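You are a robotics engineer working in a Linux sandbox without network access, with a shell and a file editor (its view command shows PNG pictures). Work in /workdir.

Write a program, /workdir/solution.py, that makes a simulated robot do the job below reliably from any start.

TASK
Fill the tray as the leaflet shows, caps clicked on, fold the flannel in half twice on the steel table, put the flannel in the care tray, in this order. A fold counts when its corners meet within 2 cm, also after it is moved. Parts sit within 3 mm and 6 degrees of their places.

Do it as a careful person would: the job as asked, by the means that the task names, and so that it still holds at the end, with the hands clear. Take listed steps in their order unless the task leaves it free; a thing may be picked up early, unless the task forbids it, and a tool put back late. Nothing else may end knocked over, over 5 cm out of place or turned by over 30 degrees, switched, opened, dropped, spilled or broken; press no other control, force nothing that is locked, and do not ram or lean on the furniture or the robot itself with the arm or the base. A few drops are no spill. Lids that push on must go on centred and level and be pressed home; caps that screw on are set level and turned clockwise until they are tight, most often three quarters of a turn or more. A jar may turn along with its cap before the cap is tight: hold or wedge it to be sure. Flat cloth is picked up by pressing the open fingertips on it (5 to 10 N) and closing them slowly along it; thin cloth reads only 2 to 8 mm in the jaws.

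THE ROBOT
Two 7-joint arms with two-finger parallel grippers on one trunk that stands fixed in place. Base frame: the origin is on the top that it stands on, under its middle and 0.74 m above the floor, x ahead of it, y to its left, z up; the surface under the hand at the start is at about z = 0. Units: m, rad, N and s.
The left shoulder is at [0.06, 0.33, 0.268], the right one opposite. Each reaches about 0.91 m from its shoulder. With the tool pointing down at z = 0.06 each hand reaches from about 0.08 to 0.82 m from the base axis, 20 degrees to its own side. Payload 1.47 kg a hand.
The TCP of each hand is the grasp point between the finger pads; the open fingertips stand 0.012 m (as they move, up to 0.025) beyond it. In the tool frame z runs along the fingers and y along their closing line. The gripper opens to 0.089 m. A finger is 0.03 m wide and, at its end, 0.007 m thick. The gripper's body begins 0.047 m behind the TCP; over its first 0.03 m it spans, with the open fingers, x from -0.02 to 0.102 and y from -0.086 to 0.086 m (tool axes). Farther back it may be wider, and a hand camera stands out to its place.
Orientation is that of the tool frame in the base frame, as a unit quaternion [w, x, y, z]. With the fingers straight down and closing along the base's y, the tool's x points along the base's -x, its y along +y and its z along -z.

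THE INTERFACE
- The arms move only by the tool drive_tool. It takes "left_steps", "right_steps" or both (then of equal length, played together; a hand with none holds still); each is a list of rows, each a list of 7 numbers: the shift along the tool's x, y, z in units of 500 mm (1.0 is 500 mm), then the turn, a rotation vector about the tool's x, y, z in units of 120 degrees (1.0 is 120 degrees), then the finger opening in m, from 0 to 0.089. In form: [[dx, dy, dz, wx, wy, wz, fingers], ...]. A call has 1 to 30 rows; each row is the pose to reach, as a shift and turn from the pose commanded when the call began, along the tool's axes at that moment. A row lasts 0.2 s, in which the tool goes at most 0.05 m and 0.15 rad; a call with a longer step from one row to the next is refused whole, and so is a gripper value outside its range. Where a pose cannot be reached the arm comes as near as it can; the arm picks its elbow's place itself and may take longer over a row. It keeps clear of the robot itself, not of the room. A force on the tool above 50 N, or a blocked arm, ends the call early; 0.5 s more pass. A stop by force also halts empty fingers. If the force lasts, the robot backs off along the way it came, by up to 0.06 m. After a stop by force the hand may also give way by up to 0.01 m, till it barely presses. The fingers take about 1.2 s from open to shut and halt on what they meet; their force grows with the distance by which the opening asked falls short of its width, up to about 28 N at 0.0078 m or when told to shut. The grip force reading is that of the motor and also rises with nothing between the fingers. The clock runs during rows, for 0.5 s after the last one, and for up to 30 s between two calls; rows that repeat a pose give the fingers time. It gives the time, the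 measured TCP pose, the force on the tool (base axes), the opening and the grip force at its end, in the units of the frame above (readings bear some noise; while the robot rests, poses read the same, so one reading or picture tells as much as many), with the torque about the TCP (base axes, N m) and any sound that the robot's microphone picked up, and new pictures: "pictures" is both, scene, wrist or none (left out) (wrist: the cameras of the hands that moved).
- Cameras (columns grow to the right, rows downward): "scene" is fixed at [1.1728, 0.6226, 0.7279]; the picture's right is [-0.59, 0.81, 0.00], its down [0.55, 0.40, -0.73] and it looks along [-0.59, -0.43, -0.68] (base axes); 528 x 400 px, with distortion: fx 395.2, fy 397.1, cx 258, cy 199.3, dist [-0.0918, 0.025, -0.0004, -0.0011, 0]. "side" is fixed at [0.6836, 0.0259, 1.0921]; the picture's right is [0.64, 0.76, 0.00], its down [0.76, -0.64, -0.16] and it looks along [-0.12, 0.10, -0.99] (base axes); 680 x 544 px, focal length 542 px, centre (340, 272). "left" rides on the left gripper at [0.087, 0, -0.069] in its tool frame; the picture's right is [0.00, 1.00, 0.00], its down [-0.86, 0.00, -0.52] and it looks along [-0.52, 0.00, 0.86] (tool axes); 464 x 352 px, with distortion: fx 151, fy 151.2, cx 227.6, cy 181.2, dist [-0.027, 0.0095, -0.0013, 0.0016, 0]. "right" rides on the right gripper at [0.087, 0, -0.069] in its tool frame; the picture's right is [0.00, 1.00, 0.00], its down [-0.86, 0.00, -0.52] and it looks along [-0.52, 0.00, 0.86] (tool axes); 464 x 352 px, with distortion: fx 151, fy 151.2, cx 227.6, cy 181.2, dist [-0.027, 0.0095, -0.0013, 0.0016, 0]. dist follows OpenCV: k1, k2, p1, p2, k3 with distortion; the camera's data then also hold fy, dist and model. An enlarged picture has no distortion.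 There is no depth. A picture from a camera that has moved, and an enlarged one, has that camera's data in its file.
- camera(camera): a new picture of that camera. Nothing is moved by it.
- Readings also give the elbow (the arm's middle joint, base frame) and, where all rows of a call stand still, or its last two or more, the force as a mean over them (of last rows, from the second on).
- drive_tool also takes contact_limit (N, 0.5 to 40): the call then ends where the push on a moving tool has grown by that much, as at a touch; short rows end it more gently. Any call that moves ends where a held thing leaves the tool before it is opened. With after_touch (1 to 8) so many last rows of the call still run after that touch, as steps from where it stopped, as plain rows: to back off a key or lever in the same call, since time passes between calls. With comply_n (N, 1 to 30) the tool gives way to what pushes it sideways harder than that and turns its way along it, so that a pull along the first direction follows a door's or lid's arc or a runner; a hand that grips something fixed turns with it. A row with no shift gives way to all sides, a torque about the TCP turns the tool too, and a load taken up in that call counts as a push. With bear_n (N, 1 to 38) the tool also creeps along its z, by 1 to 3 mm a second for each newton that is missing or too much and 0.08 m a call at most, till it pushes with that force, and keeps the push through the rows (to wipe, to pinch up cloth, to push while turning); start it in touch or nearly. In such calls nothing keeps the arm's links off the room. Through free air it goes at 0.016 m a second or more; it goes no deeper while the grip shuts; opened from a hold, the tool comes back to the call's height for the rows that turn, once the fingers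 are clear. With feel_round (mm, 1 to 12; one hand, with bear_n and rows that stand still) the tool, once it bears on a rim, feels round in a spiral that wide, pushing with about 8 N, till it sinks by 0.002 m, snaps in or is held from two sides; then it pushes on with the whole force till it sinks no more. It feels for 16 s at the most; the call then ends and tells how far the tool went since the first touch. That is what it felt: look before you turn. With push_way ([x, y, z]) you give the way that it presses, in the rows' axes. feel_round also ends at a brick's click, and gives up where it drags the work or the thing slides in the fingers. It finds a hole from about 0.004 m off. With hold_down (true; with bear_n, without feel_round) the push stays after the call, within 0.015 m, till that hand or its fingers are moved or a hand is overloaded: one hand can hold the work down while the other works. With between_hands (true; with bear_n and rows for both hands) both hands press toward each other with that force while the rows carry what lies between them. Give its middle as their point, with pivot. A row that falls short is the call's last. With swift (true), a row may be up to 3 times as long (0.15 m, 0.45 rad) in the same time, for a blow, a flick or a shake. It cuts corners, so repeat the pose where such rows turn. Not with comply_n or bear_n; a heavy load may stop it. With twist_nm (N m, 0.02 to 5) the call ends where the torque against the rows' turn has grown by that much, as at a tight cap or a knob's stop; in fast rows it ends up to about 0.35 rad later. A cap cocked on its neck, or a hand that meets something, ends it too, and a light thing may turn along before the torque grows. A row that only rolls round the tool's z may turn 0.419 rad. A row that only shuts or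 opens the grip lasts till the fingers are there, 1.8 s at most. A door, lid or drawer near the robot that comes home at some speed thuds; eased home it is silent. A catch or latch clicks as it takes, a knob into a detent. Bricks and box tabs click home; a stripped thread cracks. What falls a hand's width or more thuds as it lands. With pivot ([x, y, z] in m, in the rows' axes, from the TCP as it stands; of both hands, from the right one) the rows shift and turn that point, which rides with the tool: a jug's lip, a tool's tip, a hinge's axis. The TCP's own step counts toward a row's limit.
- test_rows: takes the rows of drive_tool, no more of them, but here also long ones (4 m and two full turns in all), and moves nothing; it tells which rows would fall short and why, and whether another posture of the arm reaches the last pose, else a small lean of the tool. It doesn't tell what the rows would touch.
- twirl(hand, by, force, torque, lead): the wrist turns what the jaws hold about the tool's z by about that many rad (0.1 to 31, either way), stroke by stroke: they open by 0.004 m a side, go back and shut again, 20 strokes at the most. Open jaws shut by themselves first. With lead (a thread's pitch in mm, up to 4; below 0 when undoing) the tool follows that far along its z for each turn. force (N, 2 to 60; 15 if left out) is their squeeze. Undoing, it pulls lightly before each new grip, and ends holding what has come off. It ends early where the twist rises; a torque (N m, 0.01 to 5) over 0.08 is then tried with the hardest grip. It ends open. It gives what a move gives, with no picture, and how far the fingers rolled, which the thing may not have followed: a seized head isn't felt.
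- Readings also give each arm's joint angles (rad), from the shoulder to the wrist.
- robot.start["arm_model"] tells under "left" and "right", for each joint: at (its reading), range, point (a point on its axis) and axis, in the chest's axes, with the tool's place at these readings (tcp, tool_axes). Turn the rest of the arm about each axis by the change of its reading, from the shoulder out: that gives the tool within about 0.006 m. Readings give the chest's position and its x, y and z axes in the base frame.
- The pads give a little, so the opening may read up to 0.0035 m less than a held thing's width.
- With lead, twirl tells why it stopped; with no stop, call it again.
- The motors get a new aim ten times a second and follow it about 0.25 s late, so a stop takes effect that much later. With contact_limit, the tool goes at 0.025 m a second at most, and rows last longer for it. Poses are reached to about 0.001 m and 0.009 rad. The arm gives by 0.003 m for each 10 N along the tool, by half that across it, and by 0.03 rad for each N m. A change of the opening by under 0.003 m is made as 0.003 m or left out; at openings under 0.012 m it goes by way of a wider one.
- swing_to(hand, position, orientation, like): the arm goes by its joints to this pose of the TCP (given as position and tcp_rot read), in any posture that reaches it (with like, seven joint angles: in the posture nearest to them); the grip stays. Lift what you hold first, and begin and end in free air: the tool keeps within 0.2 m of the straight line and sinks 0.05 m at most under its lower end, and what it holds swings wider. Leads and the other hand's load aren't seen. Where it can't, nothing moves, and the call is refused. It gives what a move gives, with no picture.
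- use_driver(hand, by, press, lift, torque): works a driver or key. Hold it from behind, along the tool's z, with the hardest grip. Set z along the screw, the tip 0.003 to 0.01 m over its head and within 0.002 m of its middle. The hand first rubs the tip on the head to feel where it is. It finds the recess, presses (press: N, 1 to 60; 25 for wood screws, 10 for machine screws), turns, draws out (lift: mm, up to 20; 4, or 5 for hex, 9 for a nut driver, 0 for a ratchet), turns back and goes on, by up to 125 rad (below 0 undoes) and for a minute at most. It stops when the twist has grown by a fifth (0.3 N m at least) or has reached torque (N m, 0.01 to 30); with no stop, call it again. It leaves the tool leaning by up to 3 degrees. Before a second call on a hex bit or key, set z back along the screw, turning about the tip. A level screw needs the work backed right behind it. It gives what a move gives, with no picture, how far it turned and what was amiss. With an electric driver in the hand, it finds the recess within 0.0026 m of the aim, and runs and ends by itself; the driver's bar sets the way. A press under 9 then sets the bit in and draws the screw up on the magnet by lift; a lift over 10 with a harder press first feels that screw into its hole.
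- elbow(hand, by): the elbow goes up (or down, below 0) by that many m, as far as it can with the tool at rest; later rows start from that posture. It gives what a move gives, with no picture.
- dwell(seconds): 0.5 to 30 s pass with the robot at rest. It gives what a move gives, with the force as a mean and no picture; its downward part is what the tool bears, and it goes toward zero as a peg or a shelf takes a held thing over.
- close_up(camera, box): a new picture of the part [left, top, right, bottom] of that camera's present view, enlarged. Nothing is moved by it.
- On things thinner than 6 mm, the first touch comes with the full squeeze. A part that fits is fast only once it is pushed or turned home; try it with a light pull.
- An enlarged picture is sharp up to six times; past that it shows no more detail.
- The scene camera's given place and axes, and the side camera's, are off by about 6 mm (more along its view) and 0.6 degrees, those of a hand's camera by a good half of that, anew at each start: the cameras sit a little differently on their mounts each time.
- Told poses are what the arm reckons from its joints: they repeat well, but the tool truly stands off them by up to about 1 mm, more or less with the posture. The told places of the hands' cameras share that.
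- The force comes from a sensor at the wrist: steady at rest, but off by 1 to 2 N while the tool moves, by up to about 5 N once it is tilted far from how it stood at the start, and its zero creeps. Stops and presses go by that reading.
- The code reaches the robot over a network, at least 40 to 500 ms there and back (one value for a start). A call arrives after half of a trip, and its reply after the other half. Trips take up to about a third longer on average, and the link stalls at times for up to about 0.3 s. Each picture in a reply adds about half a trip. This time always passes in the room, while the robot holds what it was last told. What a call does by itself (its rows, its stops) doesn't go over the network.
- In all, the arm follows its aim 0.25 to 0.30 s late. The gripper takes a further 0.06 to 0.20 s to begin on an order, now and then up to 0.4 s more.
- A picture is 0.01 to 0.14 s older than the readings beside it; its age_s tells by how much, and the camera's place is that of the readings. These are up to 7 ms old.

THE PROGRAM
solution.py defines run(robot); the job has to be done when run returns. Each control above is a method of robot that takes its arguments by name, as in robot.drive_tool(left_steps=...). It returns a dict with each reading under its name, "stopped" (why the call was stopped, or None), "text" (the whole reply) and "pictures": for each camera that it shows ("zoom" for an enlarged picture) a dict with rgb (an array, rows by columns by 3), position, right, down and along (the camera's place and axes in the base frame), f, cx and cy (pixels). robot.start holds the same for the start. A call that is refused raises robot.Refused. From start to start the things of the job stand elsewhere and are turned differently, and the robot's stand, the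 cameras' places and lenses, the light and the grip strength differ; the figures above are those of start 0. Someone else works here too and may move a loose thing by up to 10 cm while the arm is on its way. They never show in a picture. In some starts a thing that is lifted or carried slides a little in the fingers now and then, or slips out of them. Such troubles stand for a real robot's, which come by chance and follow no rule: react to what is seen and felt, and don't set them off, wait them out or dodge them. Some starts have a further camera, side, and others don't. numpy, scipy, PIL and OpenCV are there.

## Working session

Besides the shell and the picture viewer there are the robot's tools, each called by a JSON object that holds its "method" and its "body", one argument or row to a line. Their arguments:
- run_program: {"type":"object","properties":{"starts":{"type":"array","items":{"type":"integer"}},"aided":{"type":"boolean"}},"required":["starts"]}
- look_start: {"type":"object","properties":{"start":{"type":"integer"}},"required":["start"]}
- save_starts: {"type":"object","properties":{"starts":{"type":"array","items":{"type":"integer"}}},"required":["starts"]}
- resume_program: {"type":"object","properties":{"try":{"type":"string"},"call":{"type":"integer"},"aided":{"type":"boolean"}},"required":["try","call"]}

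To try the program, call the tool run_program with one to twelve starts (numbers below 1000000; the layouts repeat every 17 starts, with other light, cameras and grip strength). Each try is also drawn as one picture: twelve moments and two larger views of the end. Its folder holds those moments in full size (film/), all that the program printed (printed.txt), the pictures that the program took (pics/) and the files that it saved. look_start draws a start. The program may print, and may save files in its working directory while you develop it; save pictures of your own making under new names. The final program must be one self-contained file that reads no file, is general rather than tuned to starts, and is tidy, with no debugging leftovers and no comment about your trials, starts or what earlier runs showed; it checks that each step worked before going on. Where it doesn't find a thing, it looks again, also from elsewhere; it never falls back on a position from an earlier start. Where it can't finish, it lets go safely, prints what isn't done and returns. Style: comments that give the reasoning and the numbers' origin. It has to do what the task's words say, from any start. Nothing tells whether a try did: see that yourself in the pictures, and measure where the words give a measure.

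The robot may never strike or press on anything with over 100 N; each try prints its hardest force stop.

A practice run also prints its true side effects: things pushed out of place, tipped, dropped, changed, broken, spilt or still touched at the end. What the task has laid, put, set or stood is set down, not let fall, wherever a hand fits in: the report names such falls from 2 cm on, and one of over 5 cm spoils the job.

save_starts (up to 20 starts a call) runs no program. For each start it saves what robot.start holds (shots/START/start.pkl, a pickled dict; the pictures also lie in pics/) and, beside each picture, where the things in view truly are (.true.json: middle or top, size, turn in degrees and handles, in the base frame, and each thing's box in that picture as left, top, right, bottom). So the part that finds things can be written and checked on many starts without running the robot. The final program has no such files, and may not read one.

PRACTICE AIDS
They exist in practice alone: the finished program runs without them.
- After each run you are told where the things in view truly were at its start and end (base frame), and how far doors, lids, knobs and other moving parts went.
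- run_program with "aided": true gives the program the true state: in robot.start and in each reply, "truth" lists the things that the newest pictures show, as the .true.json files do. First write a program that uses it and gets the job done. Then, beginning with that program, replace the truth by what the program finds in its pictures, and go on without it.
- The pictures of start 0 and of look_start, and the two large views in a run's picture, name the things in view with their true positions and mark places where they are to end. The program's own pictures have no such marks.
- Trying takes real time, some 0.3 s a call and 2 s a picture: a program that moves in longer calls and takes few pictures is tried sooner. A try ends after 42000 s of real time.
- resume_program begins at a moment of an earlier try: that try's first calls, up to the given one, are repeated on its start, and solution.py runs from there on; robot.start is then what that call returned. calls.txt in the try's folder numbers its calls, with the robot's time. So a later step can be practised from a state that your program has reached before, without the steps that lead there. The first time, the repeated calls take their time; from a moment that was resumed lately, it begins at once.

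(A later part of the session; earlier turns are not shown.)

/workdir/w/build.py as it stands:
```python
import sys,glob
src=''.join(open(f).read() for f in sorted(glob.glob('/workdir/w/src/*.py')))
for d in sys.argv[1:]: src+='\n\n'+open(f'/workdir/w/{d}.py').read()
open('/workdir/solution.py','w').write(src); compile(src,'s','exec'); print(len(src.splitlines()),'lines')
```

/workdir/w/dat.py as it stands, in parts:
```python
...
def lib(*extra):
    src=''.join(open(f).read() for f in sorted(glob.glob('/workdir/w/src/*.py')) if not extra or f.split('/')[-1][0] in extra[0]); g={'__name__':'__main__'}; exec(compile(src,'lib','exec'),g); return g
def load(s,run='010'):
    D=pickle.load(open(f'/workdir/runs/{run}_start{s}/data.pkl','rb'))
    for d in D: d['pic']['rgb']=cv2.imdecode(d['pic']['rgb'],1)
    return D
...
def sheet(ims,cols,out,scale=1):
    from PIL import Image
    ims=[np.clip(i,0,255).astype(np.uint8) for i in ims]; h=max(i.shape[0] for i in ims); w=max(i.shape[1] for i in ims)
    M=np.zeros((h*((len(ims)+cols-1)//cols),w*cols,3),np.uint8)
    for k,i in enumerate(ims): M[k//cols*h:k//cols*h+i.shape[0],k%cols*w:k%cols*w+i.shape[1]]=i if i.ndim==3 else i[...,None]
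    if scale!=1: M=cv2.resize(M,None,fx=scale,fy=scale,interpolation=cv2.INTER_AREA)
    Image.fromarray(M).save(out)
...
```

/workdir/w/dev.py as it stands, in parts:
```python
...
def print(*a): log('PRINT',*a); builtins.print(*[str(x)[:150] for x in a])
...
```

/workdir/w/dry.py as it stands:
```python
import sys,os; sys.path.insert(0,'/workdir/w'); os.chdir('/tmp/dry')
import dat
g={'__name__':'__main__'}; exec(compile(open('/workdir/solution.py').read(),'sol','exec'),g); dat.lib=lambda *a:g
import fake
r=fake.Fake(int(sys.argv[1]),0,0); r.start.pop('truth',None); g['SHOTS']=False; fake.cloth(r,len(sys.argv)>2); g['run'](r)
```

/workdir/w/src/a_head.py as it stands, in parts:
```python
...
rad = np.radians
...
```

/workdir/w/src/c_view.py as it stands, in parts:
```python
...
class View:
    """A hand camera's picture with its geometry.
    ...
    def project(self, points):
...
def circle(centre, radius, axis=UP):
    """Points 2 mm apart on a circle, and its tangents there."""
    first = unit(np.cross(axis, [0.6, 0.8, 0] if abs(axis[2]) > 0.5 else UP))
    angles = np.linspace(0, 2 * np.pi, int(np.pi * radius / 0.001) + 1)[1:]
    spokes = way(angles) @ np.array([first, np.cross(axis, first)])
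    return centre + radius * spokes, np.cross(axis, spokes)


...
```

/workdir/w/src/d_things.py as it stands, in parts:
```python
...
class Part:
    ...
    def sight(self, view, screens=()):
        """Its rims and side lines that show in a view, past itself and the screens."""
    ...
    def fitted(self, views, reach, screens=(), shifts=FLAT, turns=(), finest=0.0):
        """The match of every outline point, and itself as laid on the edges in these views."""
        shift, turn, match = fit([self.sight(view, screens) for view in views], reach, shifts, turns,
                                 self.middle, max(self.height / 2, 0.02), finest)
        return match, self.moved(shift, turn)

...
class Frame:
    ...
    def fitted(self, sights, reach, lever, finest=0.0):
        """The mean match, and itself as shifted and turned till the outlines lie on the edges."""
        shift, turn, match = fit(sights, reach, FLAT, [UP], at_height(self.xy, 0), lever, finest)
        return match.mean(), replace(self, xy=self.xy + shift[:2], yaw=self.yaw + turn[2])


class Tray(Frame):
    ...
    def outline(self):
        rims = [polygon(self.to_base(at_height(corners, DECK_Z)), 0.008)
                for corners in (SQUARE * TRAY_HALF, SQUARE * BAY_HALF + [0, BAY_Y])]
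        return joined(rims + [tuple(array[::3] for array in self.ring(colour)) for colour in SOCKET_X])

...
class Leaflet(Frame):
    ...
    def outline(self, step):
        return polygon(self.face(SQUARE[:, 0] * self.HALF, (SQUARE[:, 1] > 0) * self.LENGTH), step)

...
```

{"method": "run_program", "body": {
  "starts": [204,205,206,208,209,211,213,214,215,217,219,220],
  "aided": true
}}

```text
start 204: the program ran to its end; ended at 239 s after 143 calls; force stops 0; side effects: ck swabs is still touched; picture: runs/011_start204/film.png
truly, at the start (base frame, m): antiseptic spray bottle middle [0.823, 0.283, 0.042], turned -81.0 degrees; mouth drops bottle middle [0.614, 0.524, 0.036], turned 22.0 degrees; wound gel jar middle [0.712, 0.596, 0.026], turned 56.0 degrees; wound powder shaker middle [0.801, 0.412, 0.033], turned 138.0 degrees; swab tube middle [0.739, 0.352, 0.038], turned -35.0 degrees; orange cap middle [0.695, 0.179, 0.013], turned 151.0 degrees; blue cap middle [0.52, -0.024, 0.012], turned 20.0 degrees; white cap middle [0.414, 0.072, 0.008], turned 113.0 degrees; yellow cap middle [0.357, -0.141, 0.009], turned 44.0 degrees; red cap middle [0.757, 0.267, 0.01], turned -94.0 degrees; flannel middle [0.245, 0.031, 0.021], its own corners [[0.175, -0.036, 0.003], [0.222, 0.057, 0.003], [0.247, 0.084, 0.058], [0.322, -0.071, 0.003]], 30% lying open; steel table top [0.322, 0.244, 0.0], turned 45.0 degrees; care tray inside top [0.513, 0.336, 0.004], turned 45.0 degrees; leaflet middle [0.311, 0.556, 0.133], turned 45.0 degrees
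truly, at the end (base frame, m): antiseptic spray bottle middle [0.543, 0.173, 0.054], turned -60.0 degrees; mouth drops bottle middle [0.576, 0.206, 0.048], turned 29.0 degrees; wound gel jar middle [0.61, 0.24, 0.038], turned 60.0 degrees; wound powder shaker middle [0.646, 0.277, 0.045], turned 151.0 degrees; swab tube middle [0.233, -0.159, 0.166], turned -101.0 degrees; orange cap middle [0.695, 0.179, 0.013], turned 151.0 degrees; blue cap middle [0.521, -0.026, 0.012], turned 20.0 degrees; white cap middle [0.414, 0.072, 0.008], turned 113.0 degrees; yellow cap middle [0.357, -0.141, 0.009], turned 44.0 degrees; red cap middle [0.757, 0.267, 0.01], turned -94.0 degrees; flannel middle [0.247, 0.031, 0.021], its own corners [[0.175, -0.036, 0.003], [0.222, 0.057, 0.003], [0.249, 0.084, 0.059], [0.336, -0.072, 0.003]], 32% lying open; steel table top [0.322, 0.244, 0.0], turned 45.0 degrees; care tray inside top [0.513, 0.336, 0.004], turned 45.0 degrees
Setback with the red bottle: stopped in row 18 (left hand): the held thing left the tool; the commanded pose is now the measured one
Stopped: row 1 steps farther than a row can; nothing moved

start 205: the program ran to its end; ended at 516 s after 243 calls; force stops 0; side effects: none; picture: runs/011_start205/film.png
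truly, at the start (base frame, m): antiseptic spray bottle middle [0.781, 0.289, 0.042], turned 151.0 degrees; mouth drops bottle middle [0.684, 0.411, 0.036], turned -120.0 degrees; wound gel jar middle [0.746, 0.341, 0.026], turned 117.0 degrees; wound powder shaker middle [0.662, 0.643, 0.033], turned -53.0 degrees; swab tube middle [0.639, 0.468, 0.038], turned 72.0 degrees; orange cap middle [0.399, -0.066, 0.013], turned -65.0 degrees; blue cap middle [0.396, 0.066, 0.012], turned 29.0 degrees; white cap middle [0.475, 0.062, 0.008], turned 84.0 degrees; yellow cap middle [0.574, 0.066, 0.009], turned -115.0 degrees; red cap middle [0.61, 0.138, 0.01], turned -94.0 degrees; flannel middle [0.28, -0.085, 0.019], its own corners [[0.206, -0.148, 0.003], [0.281, -0.054, 0.003], [0.328, 0.054, 0.021], [0.343, -0.192, 0.003]], 35% lying open; steel table top [0.322, 0.244, 0.0], turned 45.0 degrees; care tray inside top [0.534, 0.291, 0.004], turned -142.0 degrees; leaflet middle [0.321, 0.545, 0.133], turned 45.0 degrees
truly, at the end (base frame, m): antiseptic spray bottle middle [0.537, 0.444, 0.054], turned -172.0 degrees; mouth drops bottle middle [0.498, 0.418, 0.048], turned -100.0 degrees; wound gel jar middle [0.458, 0.391, 0.038], turned 175.0 degrees; wound powder shaker middle [0.416, 0.362, 0.045], turned -46.0 degrees; swab tube middle [0.378, 0.335, 0.05], turned -155.0 degrees; orange cap middle [0.399, -0.066, 0.013], turned -65.0 degrees; blue cap middle [0.498, 0.418, 0.08], turned 28.0 degrees; white cap middle [0.458, 0.391, 0.064], turned 134.0 degrees; yellow cap middle [0.416, 0.362, 0.077], turned -75.0 degrees; red cap middle [0.378, 0.335, 0.086], turned -57.0 degrees; flannel middle [0.28, -0.085, 0.019], its own corners [[0.206, -0.148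, 0.003], [0.281, -0.054, 0.003], [0.328, 0.054, 0.021], [0.343, -0.192, 0.003]], 35% lying open; steel table top [0.322, 0.244, 0.0], turned 45.0 degrees; care tray inside top [0.535, 0.279, 0.004], turned -146.0 degrees
Stopped: row 1 steps farther than a row can; nothing moved

start 206: the program ran to its end; ended at 910 s after 504 calls; force stops 2, the hardest at 66 N; side effects: none; picture: runs/011_start206/film.png
truly, at the start (base frame, m): antiseptic spray bottle middle [0.715, 0.514, 0.042], turned 46.0 degrees; mouth drops bottle middle [0.543, 0.5, 0.036], turned 46.0 degrees; wound gel jar middle [0.57, 0.446, 0.026], turned 104.0 degrees; wound powder shaker middle [0.834, 0.405, 0.033], turned 36.0 degrees; swab tube middle [0.625, 0.37, 0.038], turned 36.0 degrees; orange cap middle [0.676, 0.386, 0.013], turned 70.0 degrees; blue cap middle [0.726, 0.344, 0.012], turned -106.0 degrees; white cap middle [0.639, 0.123, 0.008], turned 57.0 degrees; yellow cap middle [0.578, 0.025, 0.009], turned 6.0 degrees; red cap middle [0.716, 0.232, 0.01], turned -109.0 degrees; flannel middle [0.32, -0.075, 0.019], its own corners [[0.244, -0.137, 0.003], [0.302, -0.046, 0.003], [0.379, 0.071, 0.032], [0.381, -0.187, 0.003]], 38% lying open; steel table top [0.322, 0.244, 0.0], turned 45.0 degrees; care tray inside top [0.448, 0.21, 0.004], turned 144.0 degrees; leaflet middle [0.369, 0.562, 0.133], turned 46.0 degrees; care tray middle [0.464, 0.232, 0.017], turned 144.0 degrees
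truly, at the end (base frame, m): antiseptic spray bottle middle [0.606, 0.263, 0.054], turned 8.0 degrees; mouth drops bottle middle [0.569, 0.29, 0.048], turned 47.0 degrees; wound gel jar middle [0.53, 0.319, 0.038], turned 105.0 degrees; wound powder shaker middle [0.489, 0.35, 0.045], turned -3.0 degrees; swab tube middle [0.452, 0.377, 0.05], turned 104.0 degrees; orange cap middle [0.606, 0.263, 0.091], turned 79.0 degrees; blue cap middle [0.569, 0.29, 0.08], turned -132.0 degrees; white cap middle [0.53, 0.319, 0.064], turned 65.0 degrees; yellow cap middle [0.489, 0.35, 0.077], turned 23.0 degrees; red cap middle [0.452, 0.377, 0.086], turned -109.0 degrees; flannel middle [0.428, 0.177, 0.02], its own corners [[0.334, 0.168, 0.009], [0.347, 0.162, 0.051], [0.332, 0.176, 0.045], [0.339, 0.164, 0.034]], 25% lying open; steel table top [0.322, 0.244, 0.0], turned 45.0 degrees; care tray inside top [0.449, 0.21, 0.004], turned 143.0 degrees; care tray middle [0.465, 0.232, 0.017], turned 143.0 degrees; leaflet middle [0.369, 0.562, 0.133], turned 46.0 degrees
Setback with the flannel: stopped in row 23 (left hand): the held thing left the tool; the commanded pose is now the measured one
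Setback with the flannel: stopped in row 14 (left hand): the force on the tool passed its limit at 66 N (the readings are from after the stop) (hand o
Setback with the flannel: stopped in row 14 (left hand): the force on the tool passed its limit at 66 N (the readings are from after the stop) (hand o

start 208: the program ran to its end; ended at 825 s after 367 calls; force stops 0; side effects: none; picture: runs/011_start208/film.png
truly, at the start (base frame, m): antiseptic spray bottle middle [0.654, 0.381, 0.042], turned -170.0 degrees; mouth drops bottle middle [0.612, 0.446, 0.036], turned 174.0 degrees; wound gel jar middle [0.701, 0.441, 0.026], turned -107.0 degrees; wound powder shaker middle [0.617, 0.532, 0.033], turned 58.0 degrees; swab tube middle [0.578, 0.479, 0.038], turned -44.0 degrees; orange cap middle [0.796, 0.34, 0.013], turned -163.0 degrees; blue cap middle [0.714, 0.309, 0.012], turned -176.0 degrees; white cap middle [0.485, 0.049, 0.008], turned 106.0 degrees; yellow cap middle [0.423, -0.033, 0.009], turned -14.0 degrees; red cap middle [0.72, 0.103, 0.01], turned 123.0 degrees; flannel middle [0.285, -0.106, 0.022], its own corners [[0.239, -0.182, 0.003], [0.277, -0.087, 0.002], [0.265, 0.036, 0.011], [0.352, -0.206, 0.016]], 24% lying open; steel table top [0.322, 0.173, 0.0], turned 45.0 degrees; care tray inside top [0.513, 0.265, 0.004], turned 45.0 degrees; leaflet middle [0.365, 0.489, 0.133], turned 47.0 degrees; care tray middle [0.532, 0.246, 0.017], turned 45.0 degrees
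truly, at the end (base frame, m): antiseptic spray bottle middle [0.548, 0.101, 0.054], turned -163.0 degrees; mouth drops bottle middle [0.579, 0.135, 0.048], turned -83.0 degrees; wound gel jar middle [0.612, 0.169, 0.038], turned -99.0 degrees; wound powder shaker middle [0.648, 0.207, 0.045], turned 81.0 degrees; swab tube middle [0.68, 0.24, 0.05], turned -26.0 degrees; orange cap middle [0.548, 0.101, 0.091], turned -134.0 degrees; blue cap middle [0.579, 0.135, 0.08], turned -154.0 degrees; white cap middle [0.612, 0.169, 0.064], turned 108.0 degrees; yellow cap middle [0.648, 0.207, 0.077], turned -21.0 degrees; red cap middle [0.68, 0.24, 0.086], turned 174.0 degrees; flannel middle [0.501, 0.289, 0.018], its own corners [[0.48, 0.375, 0.047], [0.474, 0.373, 0.008], [0.473, 0.374, 0.037], [0.487, 0.389, 0.043]], 26% lying open; steel table top [0.322, 0.173, 0.0], turned 45.0 degrees; care tray inside top [0.514, 0.263, 0.004], turned 46.0 degrees; leaflet middle [0.365, 0.489, 0.133], turned 47.0 degrees; care tray middle [0.534, 0.244, 0.017], turned 46.0 degrees

start 209: the program ran to its end; ended at 598 s after 291 calls; force stops 0; side effects: none; picture: runs/011_start209/film.png
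truly, at the start (base frame, m): antiseptic spray bottle middle [0.703, 0.221, 0.042], turned -20.0 degrees; mouth drops bottle middle [0.761, 0.439, 0.036], turned 118.0 degrees; wound gel jar middle [0.733, 0.564, 0.026], turned -92.0 degrees; wound powder shaker middle [0.65, 0.479, 0.033], turned -52.0 degrees; swab tube middle [0.777, 0.341, 0.038], turned 111.0 degrees; orange cap middle [0.388, 0.077, 0.013], turned -143.0 degrees; blue cap middle [0.415, -0.09, 0.012], turned -15.0 degrees; white cap middle [0.466, 0.065, 0.008], turned 90.0 degrees; yellow cap middle [0.594, 0.133, 0.009], turned 27.0 degrees; red cap middle [0.539, 0.101, 0.01], turned -61.0 degrees; flannel middle [0.241, 0.012, 0.021], its own corners [[0.2, -0.064, 0.003], [0.23, 0.034, 0.003], [0.219, 0.155, 0.013], [0.316, -0.086, 0.011]], 25% lying open; steel table top [0.322, 0.244, 0.0], turned 45.0 degrees; care tray inside top [0.486, 0.281, 0.004], turned 135.0 degrees; leaflet middle [0.306, 0.561, 0.133], turned 39.0 degrees; care tray middle [0.505, 0.3, 0.017], turned 135.0 degrees
truly, at the end (base frame, m): antiseptic spray bottle middle [0.65, 0.308, 0.054], turned -9.0 degrees; mouth drops bottle middle [0.618, 0.342, 0.048], turned 80.0 degrees; wound gel jar middle [0.585, 0.377, 0.038], turned -117.0 degrees; wound powder shaker middle [0.55, 0.415, 0.045], turned -86.0 degrees; swab tube middle [0.518, 0.449, 0.05], turned 122.0 degrees; orange cap middle [0.65, 0.308, 0.091], turned -143.0 degrees; blue cap middle [0.618, 0.342, 0.08], turned -4.0 degrees; white cap middle [0.585, 0.377, 0.064], turned 122.0 degrees; yellow cap middle [0.55, 0.415, 0.077], turned 33.0 degrees; red cap middle [0.518, 0.449, 0.086], turned -80.0 degrees; flannel middle [0.462,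 0.277, 0.019], its own corners [[0.374, 0.254, 0.036], [0.378, 0.247, 0.009], [0.379, 0.246, 0.026], [0.37, 0.276, 0.012]], 25% lying open; steel table top [0.322, 0.244, 0.0], turned 45.0 degrees; care tray inside top [0.486, 0.284, 0.004], turned 133.0 degrees; care tray middle [0.506, 0.303, 0.017], turned 133.0 degrees; leaflet middle [0.306, 0.561, 0.133], turned 39.0 degrees

start 211: the program ran to its end; ended at 418 s after 217 calls; force stops 0; side effects: ck gel is still touched; care tray leaflet is still touched; picture: runs/011_start211/film.png
truly, at the start (base frame, m): antiseptic spray bottle middle [0.727, 0.6, 0.042], turned 98.0 degrees; mouth drops bottle middle [0.706, 0.542, 0.036], turned -98.0 degrees; wound gel jar middle [0.64, 0.591, 0.026], turned -12.0 degrees; wound powder shaker middle [0.687, 0.462, 0.033], turned 59.0 degrees; swab tube middle [0.713, 0.381, 0.038], turned -52.0 degrees; orange cap middle [0.775, 0.337, 0.013], turned 172.0 degrees; blue cap middle [0.768, 0.469, 0.012], turned -34.0 degrees; white cap middle [0.612, 0.123, 0.008], turned 74.0 degrees; yellow cap middle [0.469, 0.099, 0.009], turned 139.0 degrees; red cap middle [0.783, 0.231, 0.01], turned -89.0 degrees; flannel middle [0.291, -0.065, 0.021], its own corners [[0.21, -0.12, 0.003], [0.289, -0.045, 0.003], [0.339, 0.069, 0.003], [0.278, -0.135, 0.019]], 24% lying open; steel table top [0.322, 0.244, 0.0], turned 45.0 degrees; care tray inside top [0.513, 0.336, 0.004], turned 45.0 degrees; leaflet middle [0.327, 0.528, 0.133], turned 34.0 degrees; care tray middle [0.532, 0.316, 0.017], turned 45.0 degrees
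truly, at the end (base frame, m): antiseptic spray bottle middle [0.542, 0.175, 0.054], turned 45.0 degrees; mouth drops bottle middle [0.575, 0.207, 0.048], turned -86.0 degrees; wound gel jar middle [0.704, 0.539, 0.216], turned 84.0 degrees; wound powder shaker middle [0.646, 0.277, 0.045], turned 42.0 degrees; swab tube middle [0.681, 0.308, 0.05], turned -28.0 degrees; orange cap middle [0.775, 0.337, 0.013], turned 172.0 degrees; blue cap middle [0.768, 0.469, 0.012], turned -34.0 degrees; white cap middle [0.612, 0.123, 0.008], turned 74.0 degrees; yellow cap middle [0.469, 0.099, 0.009], turned 139.0 degrees; red cap middle [0.783, 0.231, 0.01], turned -89.0 degrees; flannel middle [0.291, -0.065, 0.021], its own corners [[0.21, -0.12, 0.003], [0.289, -0.045, 0.003], [0.339, 0.069, 0.003], [0.278, -0.137, 0.017]], 24% lying open; steel table top [0.322, 0.244, 0.0], turned 45.0 degrees; care tray inside top [0.515, 0.338, 0.004], turned 44.0 degrees; care tray middle [0.534, 0.319, 0.017], turned 44.0 degrees; leaflet middle [0.333, 0.526, 0.133], turned 36.0 degrees
Setback with the white bottle: stopped in row 6 (left hand): the held thing left the tool; the commanded pose is now the measured one
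Setback with the white bottle: stopped in row 19 (left hand): the held thing left the tool; the commanded pose is now the measured one
Setback with the white bottle: stopped in row 22 (left hand): the arm was blocked (forearm on something outside); the commanded pose is now the measur
Setback with the white bottle: stopped in row 22 (left hand): the arm was blocked (forearm on something outside); the commanded pose is now the measur
Setback with the white bottle: stopped in row 22 (left hand): the arm was blocked (forearm on something outside); the commanded pose is now the measur
Stopped: the white bottle could not be placed

start 213: the program ran to its end; ended at 1362 s after 642 calls; force stops 0; side effects: ck flannel on the floor; picture: runs/011_start213/film.png
truly, at the start (base frame, m): antiseptic spray bottle middle [0.666, 0.515, 0.042], turned -40.0 degrees; mouth drops bottle middle [0.578, 0.498, 0.036], turned 65.0 degrees; wound gel jar middle [0.672, 0.221, 0.026], turned 85.0 degrees; wound powder shaker middle [0.735, 0.278, 0.033], turned 177.0 degrees; swab tube middle [0.624, 0.469, 0.038], turned -147.0 degrees; orange cap middle [0.439, 0.132, 0.013], turned 75.0 degrees; blue cap middle [0.363, 0.176, 0.012], turned -158.0 degrees; white cap middle [0.374, 0.024, 0.008], turned -153.0 degrees; yellow cap middle [0.507, 0.029, 0.009], turned 78.0 degrees; red cap middle [0.522, 0.127, 0.01], turned 139.0 degrees; flannel middle [0.215, -0.002, 0.018], its own corners [[0.187, -0.097, 0.003], [0.19, 0.025, 0.003], [0.178, 0.143, 0.003], [0.33, -0.053, 0.003]], 36% lying open; steel table top [0.286, 0.279, 0.0], turned 45.0 degrees; care tray inside top [0.477, 0.371, 0.004], turned 45.0 degrees; leaflet middle [0.328, 0.55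, 0.133], turned 42.0 degrees; care tray middle [0.497, 0.352, 0.017], turned 45.0 degrees
truly, at the end (base frame, m): antiseptic spray bottle middle [0.506, 0.212, 0.054], turned 84.0 degrees; mouth drops bottle middle [0.54, 0.244, 0.048], turned 83.0 degrees; wound gel jar middle [0.575, 0.276, 0.038], turned 111.0 degrees; wound powder shaker middle [0.613, 0.311, 0.045], turned -146.0 degrees; swab tube middle [0.647, 0.342, 0.05], turned -124.0 degrees; orange cap middle [0.506, 0.212, 0.091], turned 76.0 degrees; blue cap middle [0.54, 0.244, 0.08], turned -98.0 degrees; white cap middle [0.575, 0.276, 0.064], turned -130.0 degrees; yellow cap middle [0.613, 0.311, 0.077], turned 131.0 degrees; red cap middle [0.647, 0.342, 0.086], turned -142.0 degrees; flannel middle [0.526, -0.018, -0.718], its own corners [[0.477, -0.084, -0.698], [0.553, -0.095, -0.734], [0.489, -0.081, -0.737], [0.409, 0.025, -0.737]], 26% lying open; steel table top [0.286, 0.279, 0.0], turned 45.0 degrees; care tray inside top [0.483, 0.376, 0.004], turned 42.0 degrees; leaflet middle [0.328, 0.55, 0.133], turned 42.0 degrees; care tray middle [0.502, 0.356, 0.017], turned 42.0 degrees
Setback with the flannel: stopped in row 15 (left hand): the held thing left the tool; the commanded pose is now the measured one
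Setback with the flannel: stopped in row 16 (right hand): the held thing left the tool; the commanded pose is now the measured one
Setback with the flannel: the fingers did not get it
Setback with the flannel: the flannel is not to be seen
Setback with the flannel: it is not to be seen whole
Stopped: the flannel could not be folded

start 214: the program ran to its end; ended at 636 s after 321 calls; force stops 0; side effects: none; picture: runs/011_start214/film.png
truly, at the start (base frame, m): antiseptic spray bottle middle [0.627, 0.553, 0.042], turned -117.0 degrees; mouth drops bottle middle [0.703, 0.628, 0.036], turned 8.0 degrees; wound gel jar middle [0.652, 0.217, 0.026], turned -147.0 degrees; wound powder shaker middle [0.561, 0.575, 0.033], turned -147.0 degrees; swab tube middle [0.788, 0.435, 0.038], turned 132.0 degrees; orange cap middle [0.721, 0.3, 0.013], turned -31.0 degrees; blue cap middle [0.363, 0.027, 0.012], turned 54.0 degrees; white cap middle [0.41, -0.034, 0.008], turned 51.0 degrees; yellow cap middle [0.463, 0.021, 0.009], turned 76.0 degrees; red cap middle [0.356, 0.192, 0.01], turned -134.0 degrees; flannel middle [0.229, 0.049, 0.018], its own corners [[0.197, -0.051, 0.003], [0.202, 0.075, 0.003], [0.197, 0.201, 0.003], [0.34, -0.006, 0.003]], 36% lying open; steel table top [0.286, 0.279, 0.0], turned 45.0 degrees; care tray inside top [0.477, 0.371, 0.004], turned 45.0 degrees; leaflet middle [0.306, 0.585, 0.133], turned 37.0 degrees; care tray middle [0.497, 0.352, 0.017], turned 45.0 degrees
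truly, at the end (base frame, m): antiseptic spray bottle middle [0.508, 0.206, 0.054], turned -102.0 degrees; mouth drops bottle middle [0.54, 0.239, 0.048], turned 23.0 degrees; wound gel jar middle [0.574, 0.273, 0.038], turned -122.0 degrees; wound powder shaker middle [0.61, 0.31, 0.045], turned -130.0 degrees; swab tube middle [0.643, 0.342, 0.05], turned -10.0 degrees; orange cap middle [0.508, 0.206, 0.091], turned 54.0 degrees; blue cap middle [0.54, 0.239, 0.08], turned 88.0 degrees; white cap middle [0.574, 0.273, 0.064], turned 81.0 degrees; yellow cap middle [0.61, 0.31, 0.077], turned 136.0 degrees; red cap middle [0.643, 0.342, 0.086], turned -104.0 degrees; flannel middle [0.449, 0.392, 0.019], its own corners [[0.436, 0.475, 0.035], [0.442, 0.479, 0.027], [0.461, 0.499, 0.016], [0.454, 0.487, 0.031]], 28% lying open; steel table top [0.286, 0.279, 0.0], turned 45.0 degrees; care tray inside top [0.478, 0.369, 0.004], turned 45.0 degrees; care tray middle [0.497, 0.35, 0.017], turned 45.0 degrees; leaflet middle [0.306, 0.585, 0.133], turned 37.0 degrees

start 215: the program ran to its end; ended at 784 s after 547 calls; force stops 0; side effects: ck swabs is still touched; picture: runs/011_start215/film.png
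truly, at the start (base frame, m): antiseptic spray bottle middle [0.652, 0.479, 0.042], turned 147.0 degrees; mouth drops bottle middle [0.752, 0.251, 0.036], turned 138.0 degrees; wound gel jar middle [0.694, 0.434, 0.026], turned -96.0 degrees; wound powder shaker middle [0.752, 0.53, 0.033], turned -78.0 degrees; swab tube middle [0.637, 0.137, 0.038], turned -159.0 degrees; orange cap middle [0.794, 0.36, 0.013], turned -122.0 degrees; blue cap middle [0.852, 0.43, 0.012], turned 37.0 degrees; white cap middle [0.721, 0.182, 0.008], turned -129.0 degrees; yellow cap middle [0.587, 0.098, 0.009], turned -64.0 degrees; red cap middle [0.342, 0.183, 0.01], turned 171.0 degrees; flannel middle [0.257, -0.015, 0.017], its own corners [[0.193, -0.089, 0.003], [0.235, 0.005, 0.003], [0.277, 0.136, 0.021], [0.339, -0.117, 0.003]], 38% lying open; steel table top [0.322, 0.244, 0.0], turned 45.0 degrees; care tray inside top [0.513, 0.336, 0.004], turned 45.0 degrees; leaflet middle [0.297, 0.518, 0.133], turned 58.0 degrees; care tray middle [0.532, 0.316, 0.017], turned 45.0 degrees
truly, at the end (base frame, m): antiseptic spray bottle middle [0.543, 0.172, 0.054], turned 151.0 degrees; mouth drops bottle middle [0.576, 0.205, 0.048], turned -179.0 degrees; wound gel jar middle [0.609, 0.239, 0.038], turned -89.0 degrees; wound powder shaker middle [0.646, 0.276, 0.045], turned -74.0 degrees; swab tube middle [0.526, 0.499, 0.339], turned -161.0 degrees; orange cap middle [0.794, 0.36, 0.013], turned -122.0 degrees; blue cap middle [0.852, 0.43, 0.012], turned 37.0 degrees; white cap middle [0.721, 0.182, 0.008], turned -129.0 degrees; yellow cap middle [0.587, 0.098, 0.009], turned -64.0 degrees; red cap middle [0.342, 0.183, 0.01], turned 171.0 degrees; flannel middle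 [0.257, -0.015, 0.017], its own corners [[0.193, -0.089, 0.003], [0.235, 0.005, 0.003], [0.277, 0.136, 0.021], [0.339, -0.117, 0.003]], 38% lying open; steel table top [0.322, 0.244, 0.0], turned 45.0 degrees; care tray inside top [0.512, 0.334, 0.004], turned 46.0 degrees; leaflet middle [0.297, 0.518, 0.133], turned 58.0 degrees; care tray middle [0.532, 0.315, 0.017], turned 46.0 degrees
Setback with the red bottle: it does not go in
Setback with the red bottle: it does not go in
Setback with the red bottle: it does not go in
Setback with the red bottle: it does not go in
Setback with the red bottle: it does not go in
Stopped: the red bottle could not be placed

start 217: the program ran to its end; ended at 572 s after 303 calls; force stops 0; side effects: none; picture: runs/011_start217/film.png
truly, at the start (base frame, m): antiseptic spray bottle middle [0.696, 0.526, 0.042], turned -22.0 degrees; mouth drops bottle middle [0.724, 0.464, 0.036], turned -36.0 degrees; wound gel jar middle [0.632, 0.393, 0.026], turned -178.0 degrees; wound powder shaker middle [0.739, 0.391, 0.033], turned 151.0 degrees; swab tube middle [0.708, 0.253, 0.038], turned -38.0 degrees; orange cap middle [0.664, 0.046, 0.013], turned 23.0 degrees; blue cap middle [0.749, 0.139, 0.012], turned -164.0 degrees; white cap middle [0.397, -0.198, 0.008], turned 26.0 degrees; yellow cap middle [0.451, -0.066, 0.009], turned 31.0 degrees; red cap middle [0.696, 0.081, 0.01], turned 135.0 degrees; flannel middle [0.253, -0.083, 0.017], its own corners [[0.167, -0.14, 0.003], [0.24, -0.061, 0.003], [0.328, 0.062, 0.003], [0.31, -0.202, 0.003]], 38% lying open; steel table top [0.322, 0.173, 0.0], turned 45.0 degrees; care tray inside top [0.517, 0.181, 0.004], turned -142.0 degrees; leaflet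 middle [0.376, 0.456, 0.133], turned 45.0 degrees; care tray middle [0.501, 0.203, 0.017], turned -142.0 degrees
truly, at the end (base frame, m): antiseptic spray bottle middle [0.509, 0.346, 0.054], turned -22.0 degrees; mouth drops bottle middle [0.472, 0.318, 0.048], turned 17.0 degrees; wound gel jar middle [0.434, 0.288, 0.038], turned -176.0 degrees; wound powder shaker middle [0.393, 0.257, 0.045], turned -167.0 degrees; swab tube middle [0.356, 0.229, 0.05], turned 95.0 degrees; orange cap middle [0.509, 0.346, 0.091], turned 61.0 degrees; blue cap middle [0.472, 0.318, 0.08], turned -117.0 degrees; white cap middle [0.434, 0.288, 0.064], turned 97.0 degrees; yellow cap middle [0.393, 0.257, 0.077], turned 87.0 degrees; red cap middle [0.356, 0.229, 0.086], turned 138.0 degrees; flannel middle [0.524, 0.152, 0.017], its own corners [[0.532, 0.066, 0.047], [0.538, 0.065, 0.011], [0.537, 0.061, 0.038], [0.522, 0.053, 0.042]], 27% lying open; steel table top [0.322, 0.173, 0.0], turned 45.0 degrees; care tray inside top [0.517, 0.181, 0.004], turned -142.0 degrees; care tray middle [0.5, 0.203, 0.017], turned -142.0 degrees; leaflet middle [0.376, 0.456, 0.133], turned 45.0 degrees

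start 219: the program ran to its end; ended at 1933 s after 1065 calls; force stops 1, the hardest at 80 N; side effects: none; picture: runs/011_start219/film.png
truly, at the start (base frame, m): antiseptic spray bottle middle [0.691, 0.483, 0.042], turned -80.0 degrees; mouth drops bottle middle [0.48, 0.486, 0.036], turned 65.0 degrees; wound gel jar middle [0.743, 0.545, 0.026], turned -175.0 degrees; wound powder shaker middle [0.602, 0.493, 0.033], turned -94.0 degrees; swab tube middle [0.662, 0.353, 0.038], turned 160.0 degrees; orange cap middle [0.757, 0.33, 0.013], turned 4.0 degrees; blue cap middle [0.691, 0.191, 0.012], turned -132.0 degrees; white cap middle [0.548, 0.018, 0.008], turned -9.0 degrees; yellow cap middle [0.608, 0.07, 0.009], turned 92.0 degrees; red cap middle [0.649, 0.128, 0.01], turned -67.0 degrees; flannel middle [0.243, -0.001, 0.017], its own corners [[0.22, -0.106, 0.003], [0.211, 0.021, 0.003], [0.193, 0.143, 0.003], [0.383, -0.012, 0.003]], 40% lying open; steel table top [0.322, 0.244, 0.0], turned 45.0 degrees; care tray inside top [0.436, 0.267, 0.004], turned 52.0 degrees; leaflet middle [0.3, 0.528, 0.133], turned 52.0 degrees; care tray middle [0.458, 0.25, 0.017], turned 52.0 degrees
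truly, at the end (base frame, m): antiseptic spray bottle middle [-0.04, 0.141, 0.015], turned -176.0 degrees; mouth drops bottle middle [0.275, 0.177, 0.017], turned -104.0 degrees; wound gel jar middle [0.555, 0.058, 0.019], turned 120.0 degrees; wound powder shaker middle [0.595, 0.001, 0.017], turned 104.0 degrees; swab tube middle [0.276, 0.147, 0.015], turned 77.0 degrees; orange cap middle [-0.04, 0.104, 0.015], turned 0.0 degrees; blue cap middle [0.244, 0.185, 0.017], turned 77.0 degrees; white cap middle [0.577, 0.072, 0.02], turned -59.0 degrees; yellow cap middle [0.626, 0.008, 0.017], turned -76.0 degrees; red cap middle [0.33, 0.137, 0.016], turned -112.0 degrees; flannel middle [0.418, -0.058, 0.015], its own corners [[0.486, -0.029, 0.024], [0.492, -0.107, 0.003], [0.278, -0.045, 0.003], [0.457, -0.066, 0.017]], 35% lying open; steel table top [0.322, 0.244, 0.0], turned 45.0 degrees; care tray inside top [0.256, 0.251, 0.004], turned -13.0 degrees; care tray middle [0.25, 0.224, 0.017], turned -13.0 degrees; leaflet middle [0.309, 0.611, 0.133], turned 40.0 degrees
Setback with the red bottle: it does not go in
Setback with the red bottle: it does not go in
Setback with the red bottle: it does not go in
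Setback with the red bottle: it does not go in
Setback with the red cap: it is not as it was seen
Setback with the flannel: stopped in row 4 (left hand): the held thing left the tool; the commanded pose is now the measured one
Setback with the flannel: stopped in row 2 (right hand): the held thing left the tool; the commanded pose is now the measured one
Setback with the flannel: stopped in row 7 (left hand): the held thing left the tool; the commanded pose is now the measured one
Setback with the flannel: stopped in row 2 (left hand): the held thing left the tool; the commanded pose is now the measured one
Setback with the flannel: stopped in row 21 (left hand): the held thing left the tool; the commanded pose is now the measured one
Setback with the flannel: the fingers did not get it
Setback with the flannel: the fingers did not get it
Setback with the flannel: stopped in row 5 (right hand): the held thing left the tool; the commanded pose is now the measured one
Setback with the flannel: stopped in row 8 (left hand): the held thing left the tool; the commanded pose is now the measured one
Setback with the flannel: stopped in row 3 (right hand): the held thing left the tool; the commanded pose is now the measured one
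Setback with the flannel: stopped in row 4 (right hand): the held thing left the tool; the commanded pose is now the measured one
Setback with the flannel: stopped in row 2 (left hand): the held thing left the tool; the commanded pose is now the measured one
Setback with the flannel: stopped in row 2 (right hand): the force on the tool passed its limit at 80 N (the readings are from after the stop); the co
Setback with the flannel: stopped in row 3 (left hand): the held thing left the tool; the commanded pose is now the measured one
Setback with the flannel: stopped in row 8 (right hand): the held thing left the tool; the commanded pose is now the measured one
Setback with the flannel: stopped in row 3 (right hand): the held thing left the tool; the commanded pose is now the measured one
Stopped: the flannel could not be folded

start 220: the program ran to its end; ended at 639 s after 331 calls; force stops 0; side effects: none; picture: runs/011_start220/film.png
truly, at the start (base frame, m): antiseptic spray bottle middle [0.721, 0.366, 0.042], turned -121.0 degrees; mouth drops bottle middle [0.773, 0.294, 0.036], turned -117.0 degrees; wound gel jar middle [0.685, 0.143, 0.026], turned 144.0 degrees; wound powder shaker middle [0.64, 0.511, 0.033], turned 120.0 degrees; swab tube middle [0.69, 0.576, 0.038], turned -86.0 degrees; orange cap middle [0.747, 0.204, 0.013], turned 143.0 degrees; blue cap middle [0.423, 0.01, 0.012], turned 85.0 degrees; white cap middle [0.537, 0.044, 0.008], turned 65.0 degrees; yellow cap middle [0.421, 0.079, 0.009], turned -43.0 degrees; red cap middle [0.465, 0.141, 0.01], turned 43.0 degrees; flannel middle [0.265, 0.037, 0.021], its own corners [[0.212, -0.037, 0.003], [0.254, 0.058, 0.003], [0.26, 0.18, 0.004], [0.274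, -0.032, 0.011]], 24% lying open; steel table top [0.322, 0.244, 0.0], turned 45.0 degrees; care tray inside top [0.513, 0.336, 0.004], turned 45.0 degrees; leaflet middle [0.325, 0.533, 0.133], turned 56.0 degrees; care tray middle [0.532, 0.316, 0.017], turned 45.0 degrees
truly, at the end (base frame, m): antiseptic spray bottle middle [0.543, 0.173, 0.054], turned -73.0 degrees; mouth drops bottle middle [0.576, 0.205, 0.048], turned -79.0 degrees; wound gel jar middle [0.609, 0.24, 0.038], turned 176.0 degrees; wound powder shaker middle [0.647, 0.276, 0.045], turned 128.0 degrees; swab tube middle [0.679, 0.309, 0.05], turned -70.0 degrees; orange cap middle [0.543, 0.173, 0.091], turned 180.0 degrees; blue cap middle [0.576, 0.205, 0.08], turned 152.0 degrees; white cap middle [0.609, 0.24, 0.064], turned 117.0 degrees; yellow cap middle [0.524, 0.113, 0.017], turned 160.0 degrees; red cap middle [0.679, 0.309, 0.086], turned 106.0 degrees; flannel middle [0.265, 0.037, 0.021], its own corners [[0.212, -0.037, 0.003], [0.254, 0.058, 0.003], [0.26, 0.18, 0.004], [0.274, -0.032, 0.011]], 24% lying open; steel table top [0.322, 0.244, 0.0], turned 45.0 degrees; care tray inside top [0.513, 0.335, 0.004], turned 45.0 degrees; care tray middle [0.533, 0.316, 0.017], turned 45.0 degrees
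Setback with the yellow cap: stopped in row 9 (left hand): the held thing left the tool; the commanded pose is now the measured one
Setback with the red cap: it is not as it was seen
Setback with the yellow cap: it is not as it was seen
Setback with the yellow cap: it is not as it was seen
Setback with the yellow cap: it is not as it was seen
Setback with the yellow cap: it is not as it was seen
Stopped: the yellow cap could not be placed
```

```bash
cd /workdir
ls runs/011_start204; for s in 204 205; do echo == $s; tail -14 runs/011_start$s/log.txt | cut -c1-210; done
```

```text
calls.txt
data.pkl
film
film.png
log.txt
pics
printed.txt
solution.py
== 204
[84 153] placed yellow bottle [-1, -1, 0]
[91 164]   hold [0, -1, -1] tilt 0.2
[107 182]   hold [-1, -2, 0] tilt 0.4
[110 188]     ['survey'] drive_tool  stopped in row 18 (left hand): the held thing left the tool; the commanded pose is now the measured one thud
[110 188] PRINT Setback with the red bottle: stopped in row 18 (left hand): the held thing left the tool; the commanded pose is now the measured one
[126 201] sort_out {'red bottle': [6, 14, 27]} missing []
[128 210]   not home red bottle
[134 218]   inspect red bottle [6, 14, 27] -> (array([-0.04 , -0.999, -0.008]), [0, 0, 0])
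[139 231]   set_down
[141 233]   hold [0, 1, 0] tilt 91.0
[142 239]    SHORT ['set_down'] ['left hand out of reach, approached as far as the arm can: row 22 (row 22: the arm would meet the other arm; short by 0.0 m and 0.122 rad)']
[143 239] REFUSED drive_tool row 1 steps farther than a row can; nothing moved
[143 239] PRINT Stopped: row 1 steps farther than a row can; nothing moved
[143 239] END
== 205
[222 495]    SHORT ['survey'] ['left hand out of reach, approached as far as the arm can: row 1 (row 1: the arm would meet the other arm; short by 0.036 m and 0.0 rad)']
[226 498]    SHORT ['survey'] ['left hand out of reach, approached as far as the arm can: row 1 (row 1: the arm would meet the other arm; short by 0.036 m and 0.0 rad)']
[230 500]    SHORT ['survey'] ['left hand out of reach, approached as far as the arm can: row 1 (row 1: the arm would meet the other arm; short by 0.036 m and 0.0 rad)']
[233 500] sort_out {'orange cap': [-517, -230, 2]} missing []
[234 505]    SHORT ['inspect'] ['left hand out of reach, approached as far as the arm can: row 2 (row 2: the arm would meet the other arm; short by 0.042 m and 0.105 rad)']
[236 507]    SHORT ['inspect'] ['left hand out of reach, approached as far as the arm can: row 2 (row 2: the arm would meet the other arm; short by 0.043 m and 0.087 rad)']
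[238 508]    SHORT ['inspect'] ['left hand out of reach, approached as far as the arm can: row 2 (row 2: the arm would meet the other arm; short by 0.041 m and 0.105 rad)']
[239 508]   inspect orange cap [-517, -230, 2] -> (array([ 0.258, -0.966,  0.   ]), [-513, -229, 22])
[240 513]    SHORT ['pick'] ['left hand out of reach, approached as far as the arm can: row 2 (row 2: the arm would meet the other arm; short by 0.04 m and 0.052 rad)']
[241 513]   confirm orange cap [-513, -229, 22]
[242 515]    SHORT ['pick'] ['left hand out of reach, approached as far as the arm can: row 1 (row 1: the arm would meet the other arm; short by 0.005 m and 0.0 rad)']
[243 515] REFUSED drive_tool row 1 steps farther than a row can; nothing moved
[243 515] PRINT Stopped: row 1 steps farther than a row can; nothing moved
[243 515] END
```

```bash
cd /workdir && echo == 205; grep -v "hold \[.\?[01], .\?[01], .\?[01]\]\|snap$" runs/011_start205/log.txt | grep -v placed | head -14 | cut -c1-220; echo == 215;  sed -n 1,32p runs/011_start215/log.txt | cut -c1-150; echo; grep -h "hold\|placed" runs/011_start2*/log.txt | awk '/hold/{n++; last=$0; L=L" | "$4$5$6" "$8} /placed/{if(n>1) print $4,$5,L; n=0; L=""}' | cut -c1-230
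```

```text
== 205
[0 0] layout 5
[0 0] {'along': 0.03, 'inset': 0.015, 'opening': 0.06, 'pin': 0, 'force': 12, 'path': ((0.09, 0.3), (0.11, 0.19), (0.09, 0.15), (0.01, 0.075), (0.0, 0.055))}
[27 56] sort_out {'blue bottle': [-188, 27, 35], 'orange cap': [335, 904, 2]} missing []
[27 56] stock table Frame(xy=array([ 0.3  , -0.305]), yaw=np.float64(0.7766715171374766)) tray [-1, -2] mount [-4.281  1.268  0.042 -2.172 -0.895  0.004]
[38 95]     ['insert'] drive_tool feel stopped in row 5 (left hand): it sank and bears again, or is held from two sides; the commanded pose is now the measured one 
[54 142]    MOVED care tray [0.517, 0.313, 0.017] [0.514, 0.305, 0.017]
[54 142]     ['insert'] drive_tool feel None 
[70 187]    MOVED wound powder shaker [0.41, 0.368, 0.045] [0.414, 0.366, 0.045]
[70 187]     ['insert'] drive_tool feel None 
[79 199]   inspect blue bottle [-188, 27, 35] -> None
[85 209]   inspect blue bottle [2, 1, 0] -> (array([-0.003, -0.007,  1.   ]), [0, 0, 0])
[110 277]     ['insert'] drive_tool feel None 
[134 320]   press True
[153 356]   press True
== 215
[0 0] layout 2
[0 0] {'along': 0.03, 'inset': 0.015, 'opening': 0.06, 'pin': 0, 'force': 12, 'path': ((0.09, 0.3), (0.11, 0.19), (0.09, 0.15), (0.01, 0.075), (0.0, 0
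[27 52] sort_out {} missing []
[27 52] stock table Frame(xy=array([ 0.303, -0.303]), yaw=np.float64(0.7853981633974483)) tray [0, 2] mount [ 0.367 -0.649 -3.447  3.08  -0.523 -0.017
[34 76]   hold [0, 1, -1] tilt 0.1
[38 98]     ['insert'] drive_tool feel None 
[43 103] placed orange bottle [0, 0, 0]
[50 116]   hold [-1, 0, 0] tilt 0.3
[57 126] placed blue bottle [-1, 0, 0]
[64 140]   hold [-1, -1, 0] tilt 0.3
[71 150] placed white bottle [0, 0, 0]
[78 165]   hold [0, -1, 0] tilt 0.4
[85 175] placed yellow bottle [0, 0, 0]
[92 188]   hold [-1, -1, 0] tilt 0.1
[108 206]   hold [-1, 0, 0] tilt 0.4
[124 225]   hold [-1, 0, 0] tilt 0.1
[140 243]   hold [-1, 0, 0] tilt 0.4
[154 256] PRINT Setback with the red bottle: it does not go in
[154 256]   set_down
[156 259]   hold [-1, 0, 0] tilt 18.1
[158 265]   hold [0, -1, 0] tilt 0.4
[175 286] sort_out {} missing []
[177 292]   not home red bottle
[183 300]   inspect red bottle [2, 1, 0] -> (array([-0.001, -0.002,  1.   ]), [-1, 0, 1])
[190 318]   hold [-1, -1, 0] tilt 0.2
[206 337]   hold [-1, -1, 0] tilt 0.4
[222 356]   hold [0, 0, 0] tilt 0.3
[238 374]   hold [-1, 0, 0] tilt 0.3
[252 387] PRINT Setback with the red bottle: it does not go in
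[252 387]   set_down
[254 390]   hold [-1, -1, -1] tilt 17.9
[256 396]   hold [-1, -1, 0] tilt 0.2

red bottle  | [0,-1,-1] 0.2 | [-1,-2,0] 0.4 | [0,1,0] 91.0 | [-1,0,0] 0.4
blue cap  | [2,1,0] 4.0 | [1,0,-1] 4.3 | [0,0,-1] 0.3
red bottle  | [-2,-1,-1] 0.1 | [-1,-1,0] 0.6 | [-1,-1,0] 0.5
Stopped: the  | [0,-2,0] 90.2 | [-1,-2,1] 90.2 | [1,1,-1] 90.7 | [1,2,0] 91.2 | [0,0,0] 11.7 | [0,0,0] 7.2
Stopped: the  | [-1,-1,0] 0.1 | [-1,0,0] 0.4 | [-1,0,0] 0.1 | [-1,0,0] 0.4 | [-1,0,0] 18.1 | [0,-1,0] 0.4 | [-1,-1,0] 0.2 | [-1,-1,0] 0.4 | [0,0,0] 0.3 | [-1,0,0] 0.3 | [-1,-1,-1] 17.9 | [-1,-1,0] 0.2 | [0,0,0] 0.3 | [0,-1,0] 0.5 
orange bottle  | [-1,1,0] 0.1 | [-3,-1,0] 0.4
red bottle  | [-2,-1,0] 0.0 | [-2,-1,0] 0.3 | [-2,-1,0] 0.2 | [-2,0,0] 0.1 | [-1,-1,-1] 17.8 | [-3,0,-1] 0.3 | [-2,-1,0] 0.1 | [-1,-1,0] 0.1 | [-2,-1,0] 0.1 | [-2,-1,0] 0.1 | [-2,-1,-1] 17.9 | [-2,0,0] 0.4 | [-2,0,0] 0.3 | [-2,-1,
red bottle  | [-1,-2,0] 0.2 | [-1,-2,0] 0.6
orange cap  | [-1,-1,-1] 4.2 | [0,-1,-1] 4.1 | [0,-1,0] 0.1
```

```bash
cd /workdir && for s in 204 205 206 208 209 211 213 214 215 217 219 220; do echo -n "$s: "; awk '/ feel /{f=f (index($0,"None")?"F":"f")} /press True/{f=f "p"} /placed/{printf "%s%s%s ",substr($4,1,1),substr($5,1,1),(f?"("f")":""); f=""} END{print ""}' runs/011_start$s/log.txt; done; cat > w/d11.py <<'EOF'
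from dat import *
g=lib(); globals().update({k:v for k,v in g.items() if k!='__name__'})
def L(s,run='011'): return pickle.load(open(f'/workdir/runs/{run}_start{s}/data.pkl','rb'))
def V(d): return View(dict(d['pic'],rgb=cv2.imdecode(d['pic']['rgb'],1)),d['tool'],d['mount'])
def ttray(d): t=d['truth']['care tray']; return Tray(np.array(t['centre'][:2]),rad(t['yaw']))
def draw(im,v,pts,c=(255,0,255)):
    for u in v.project(pts): cv2.circle(im,tuple(np.clip(u,-99,999).astype(int)),0,c,-1)
    return im
EOF
cd w; cat > t9.py <<'EOF'
from d11 import *
ims=[]
for s,ns in((215,(92,93,35,34)),(205,(34,35,50,51))):
    for d in L(s):
        if d['n'] in ns:
            v=V(d); tr=ttray(d); o=sight(v,tr.outline())[1]; print(s,d['n'],d['tag'],len(o[0]),tr.fitted([sight(v,tr.outline())],.007,.2)[0]); ims.append(draw(v.rgb.copy(),v,o[0]))
sheet(ims,2,'m1.png')
EOF
python3 t9.py
```

```text
204: ob bb wb yb 
205: rb(f) yb(F) wb(F) bb ob(F) rc(p) yc(p) wc(Fp) bc(p) 
206: rb(f) yb wb bb(f) ob rc(p) yc(p) wc(p) bc(p) oc(p) 
208: ob bb wb yb rb(f) oc(Fp) bc(fp) wc(fp) yc(Fp) rc(p) 
209: rb(F) yb wb(F) bb ob rc(p) yc(p) wc(Fp) bc(fp) oc(Fp) 
211: ob(f) bb yb(F) rb St 
213: ob bb wb yb rb(F) oc(p) bc(p) wc(p) yc(Fp) rc(p) 
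214: ob bb wb yb rb oc(Fp) bc(p) wc(p) yc(p) rc(p) 
215: ob(F) bb wb yb St 
217: rb(f) yb wb bb ob rc(p) yc(p) wc(p) bc(p) oc(p) 
219: ob(F) bb(F) wb(F) yb rb oc(p) bc(fp) wc(p) yc(Fp) rc(p) 
220: ob bb wb yb rb oc(p) bc(p) wc(p) rc(p) St 
215 34 bring/insert/check_hold 138 0.482733
215 92 bring/insert/check_hold 154 0.21775922
215 93 bring/insert 215 0.24179237
205 34 bring/insert/check_hold 83 0.38618976
205 50 bring/insert/check_hold 99 0.28691936
```

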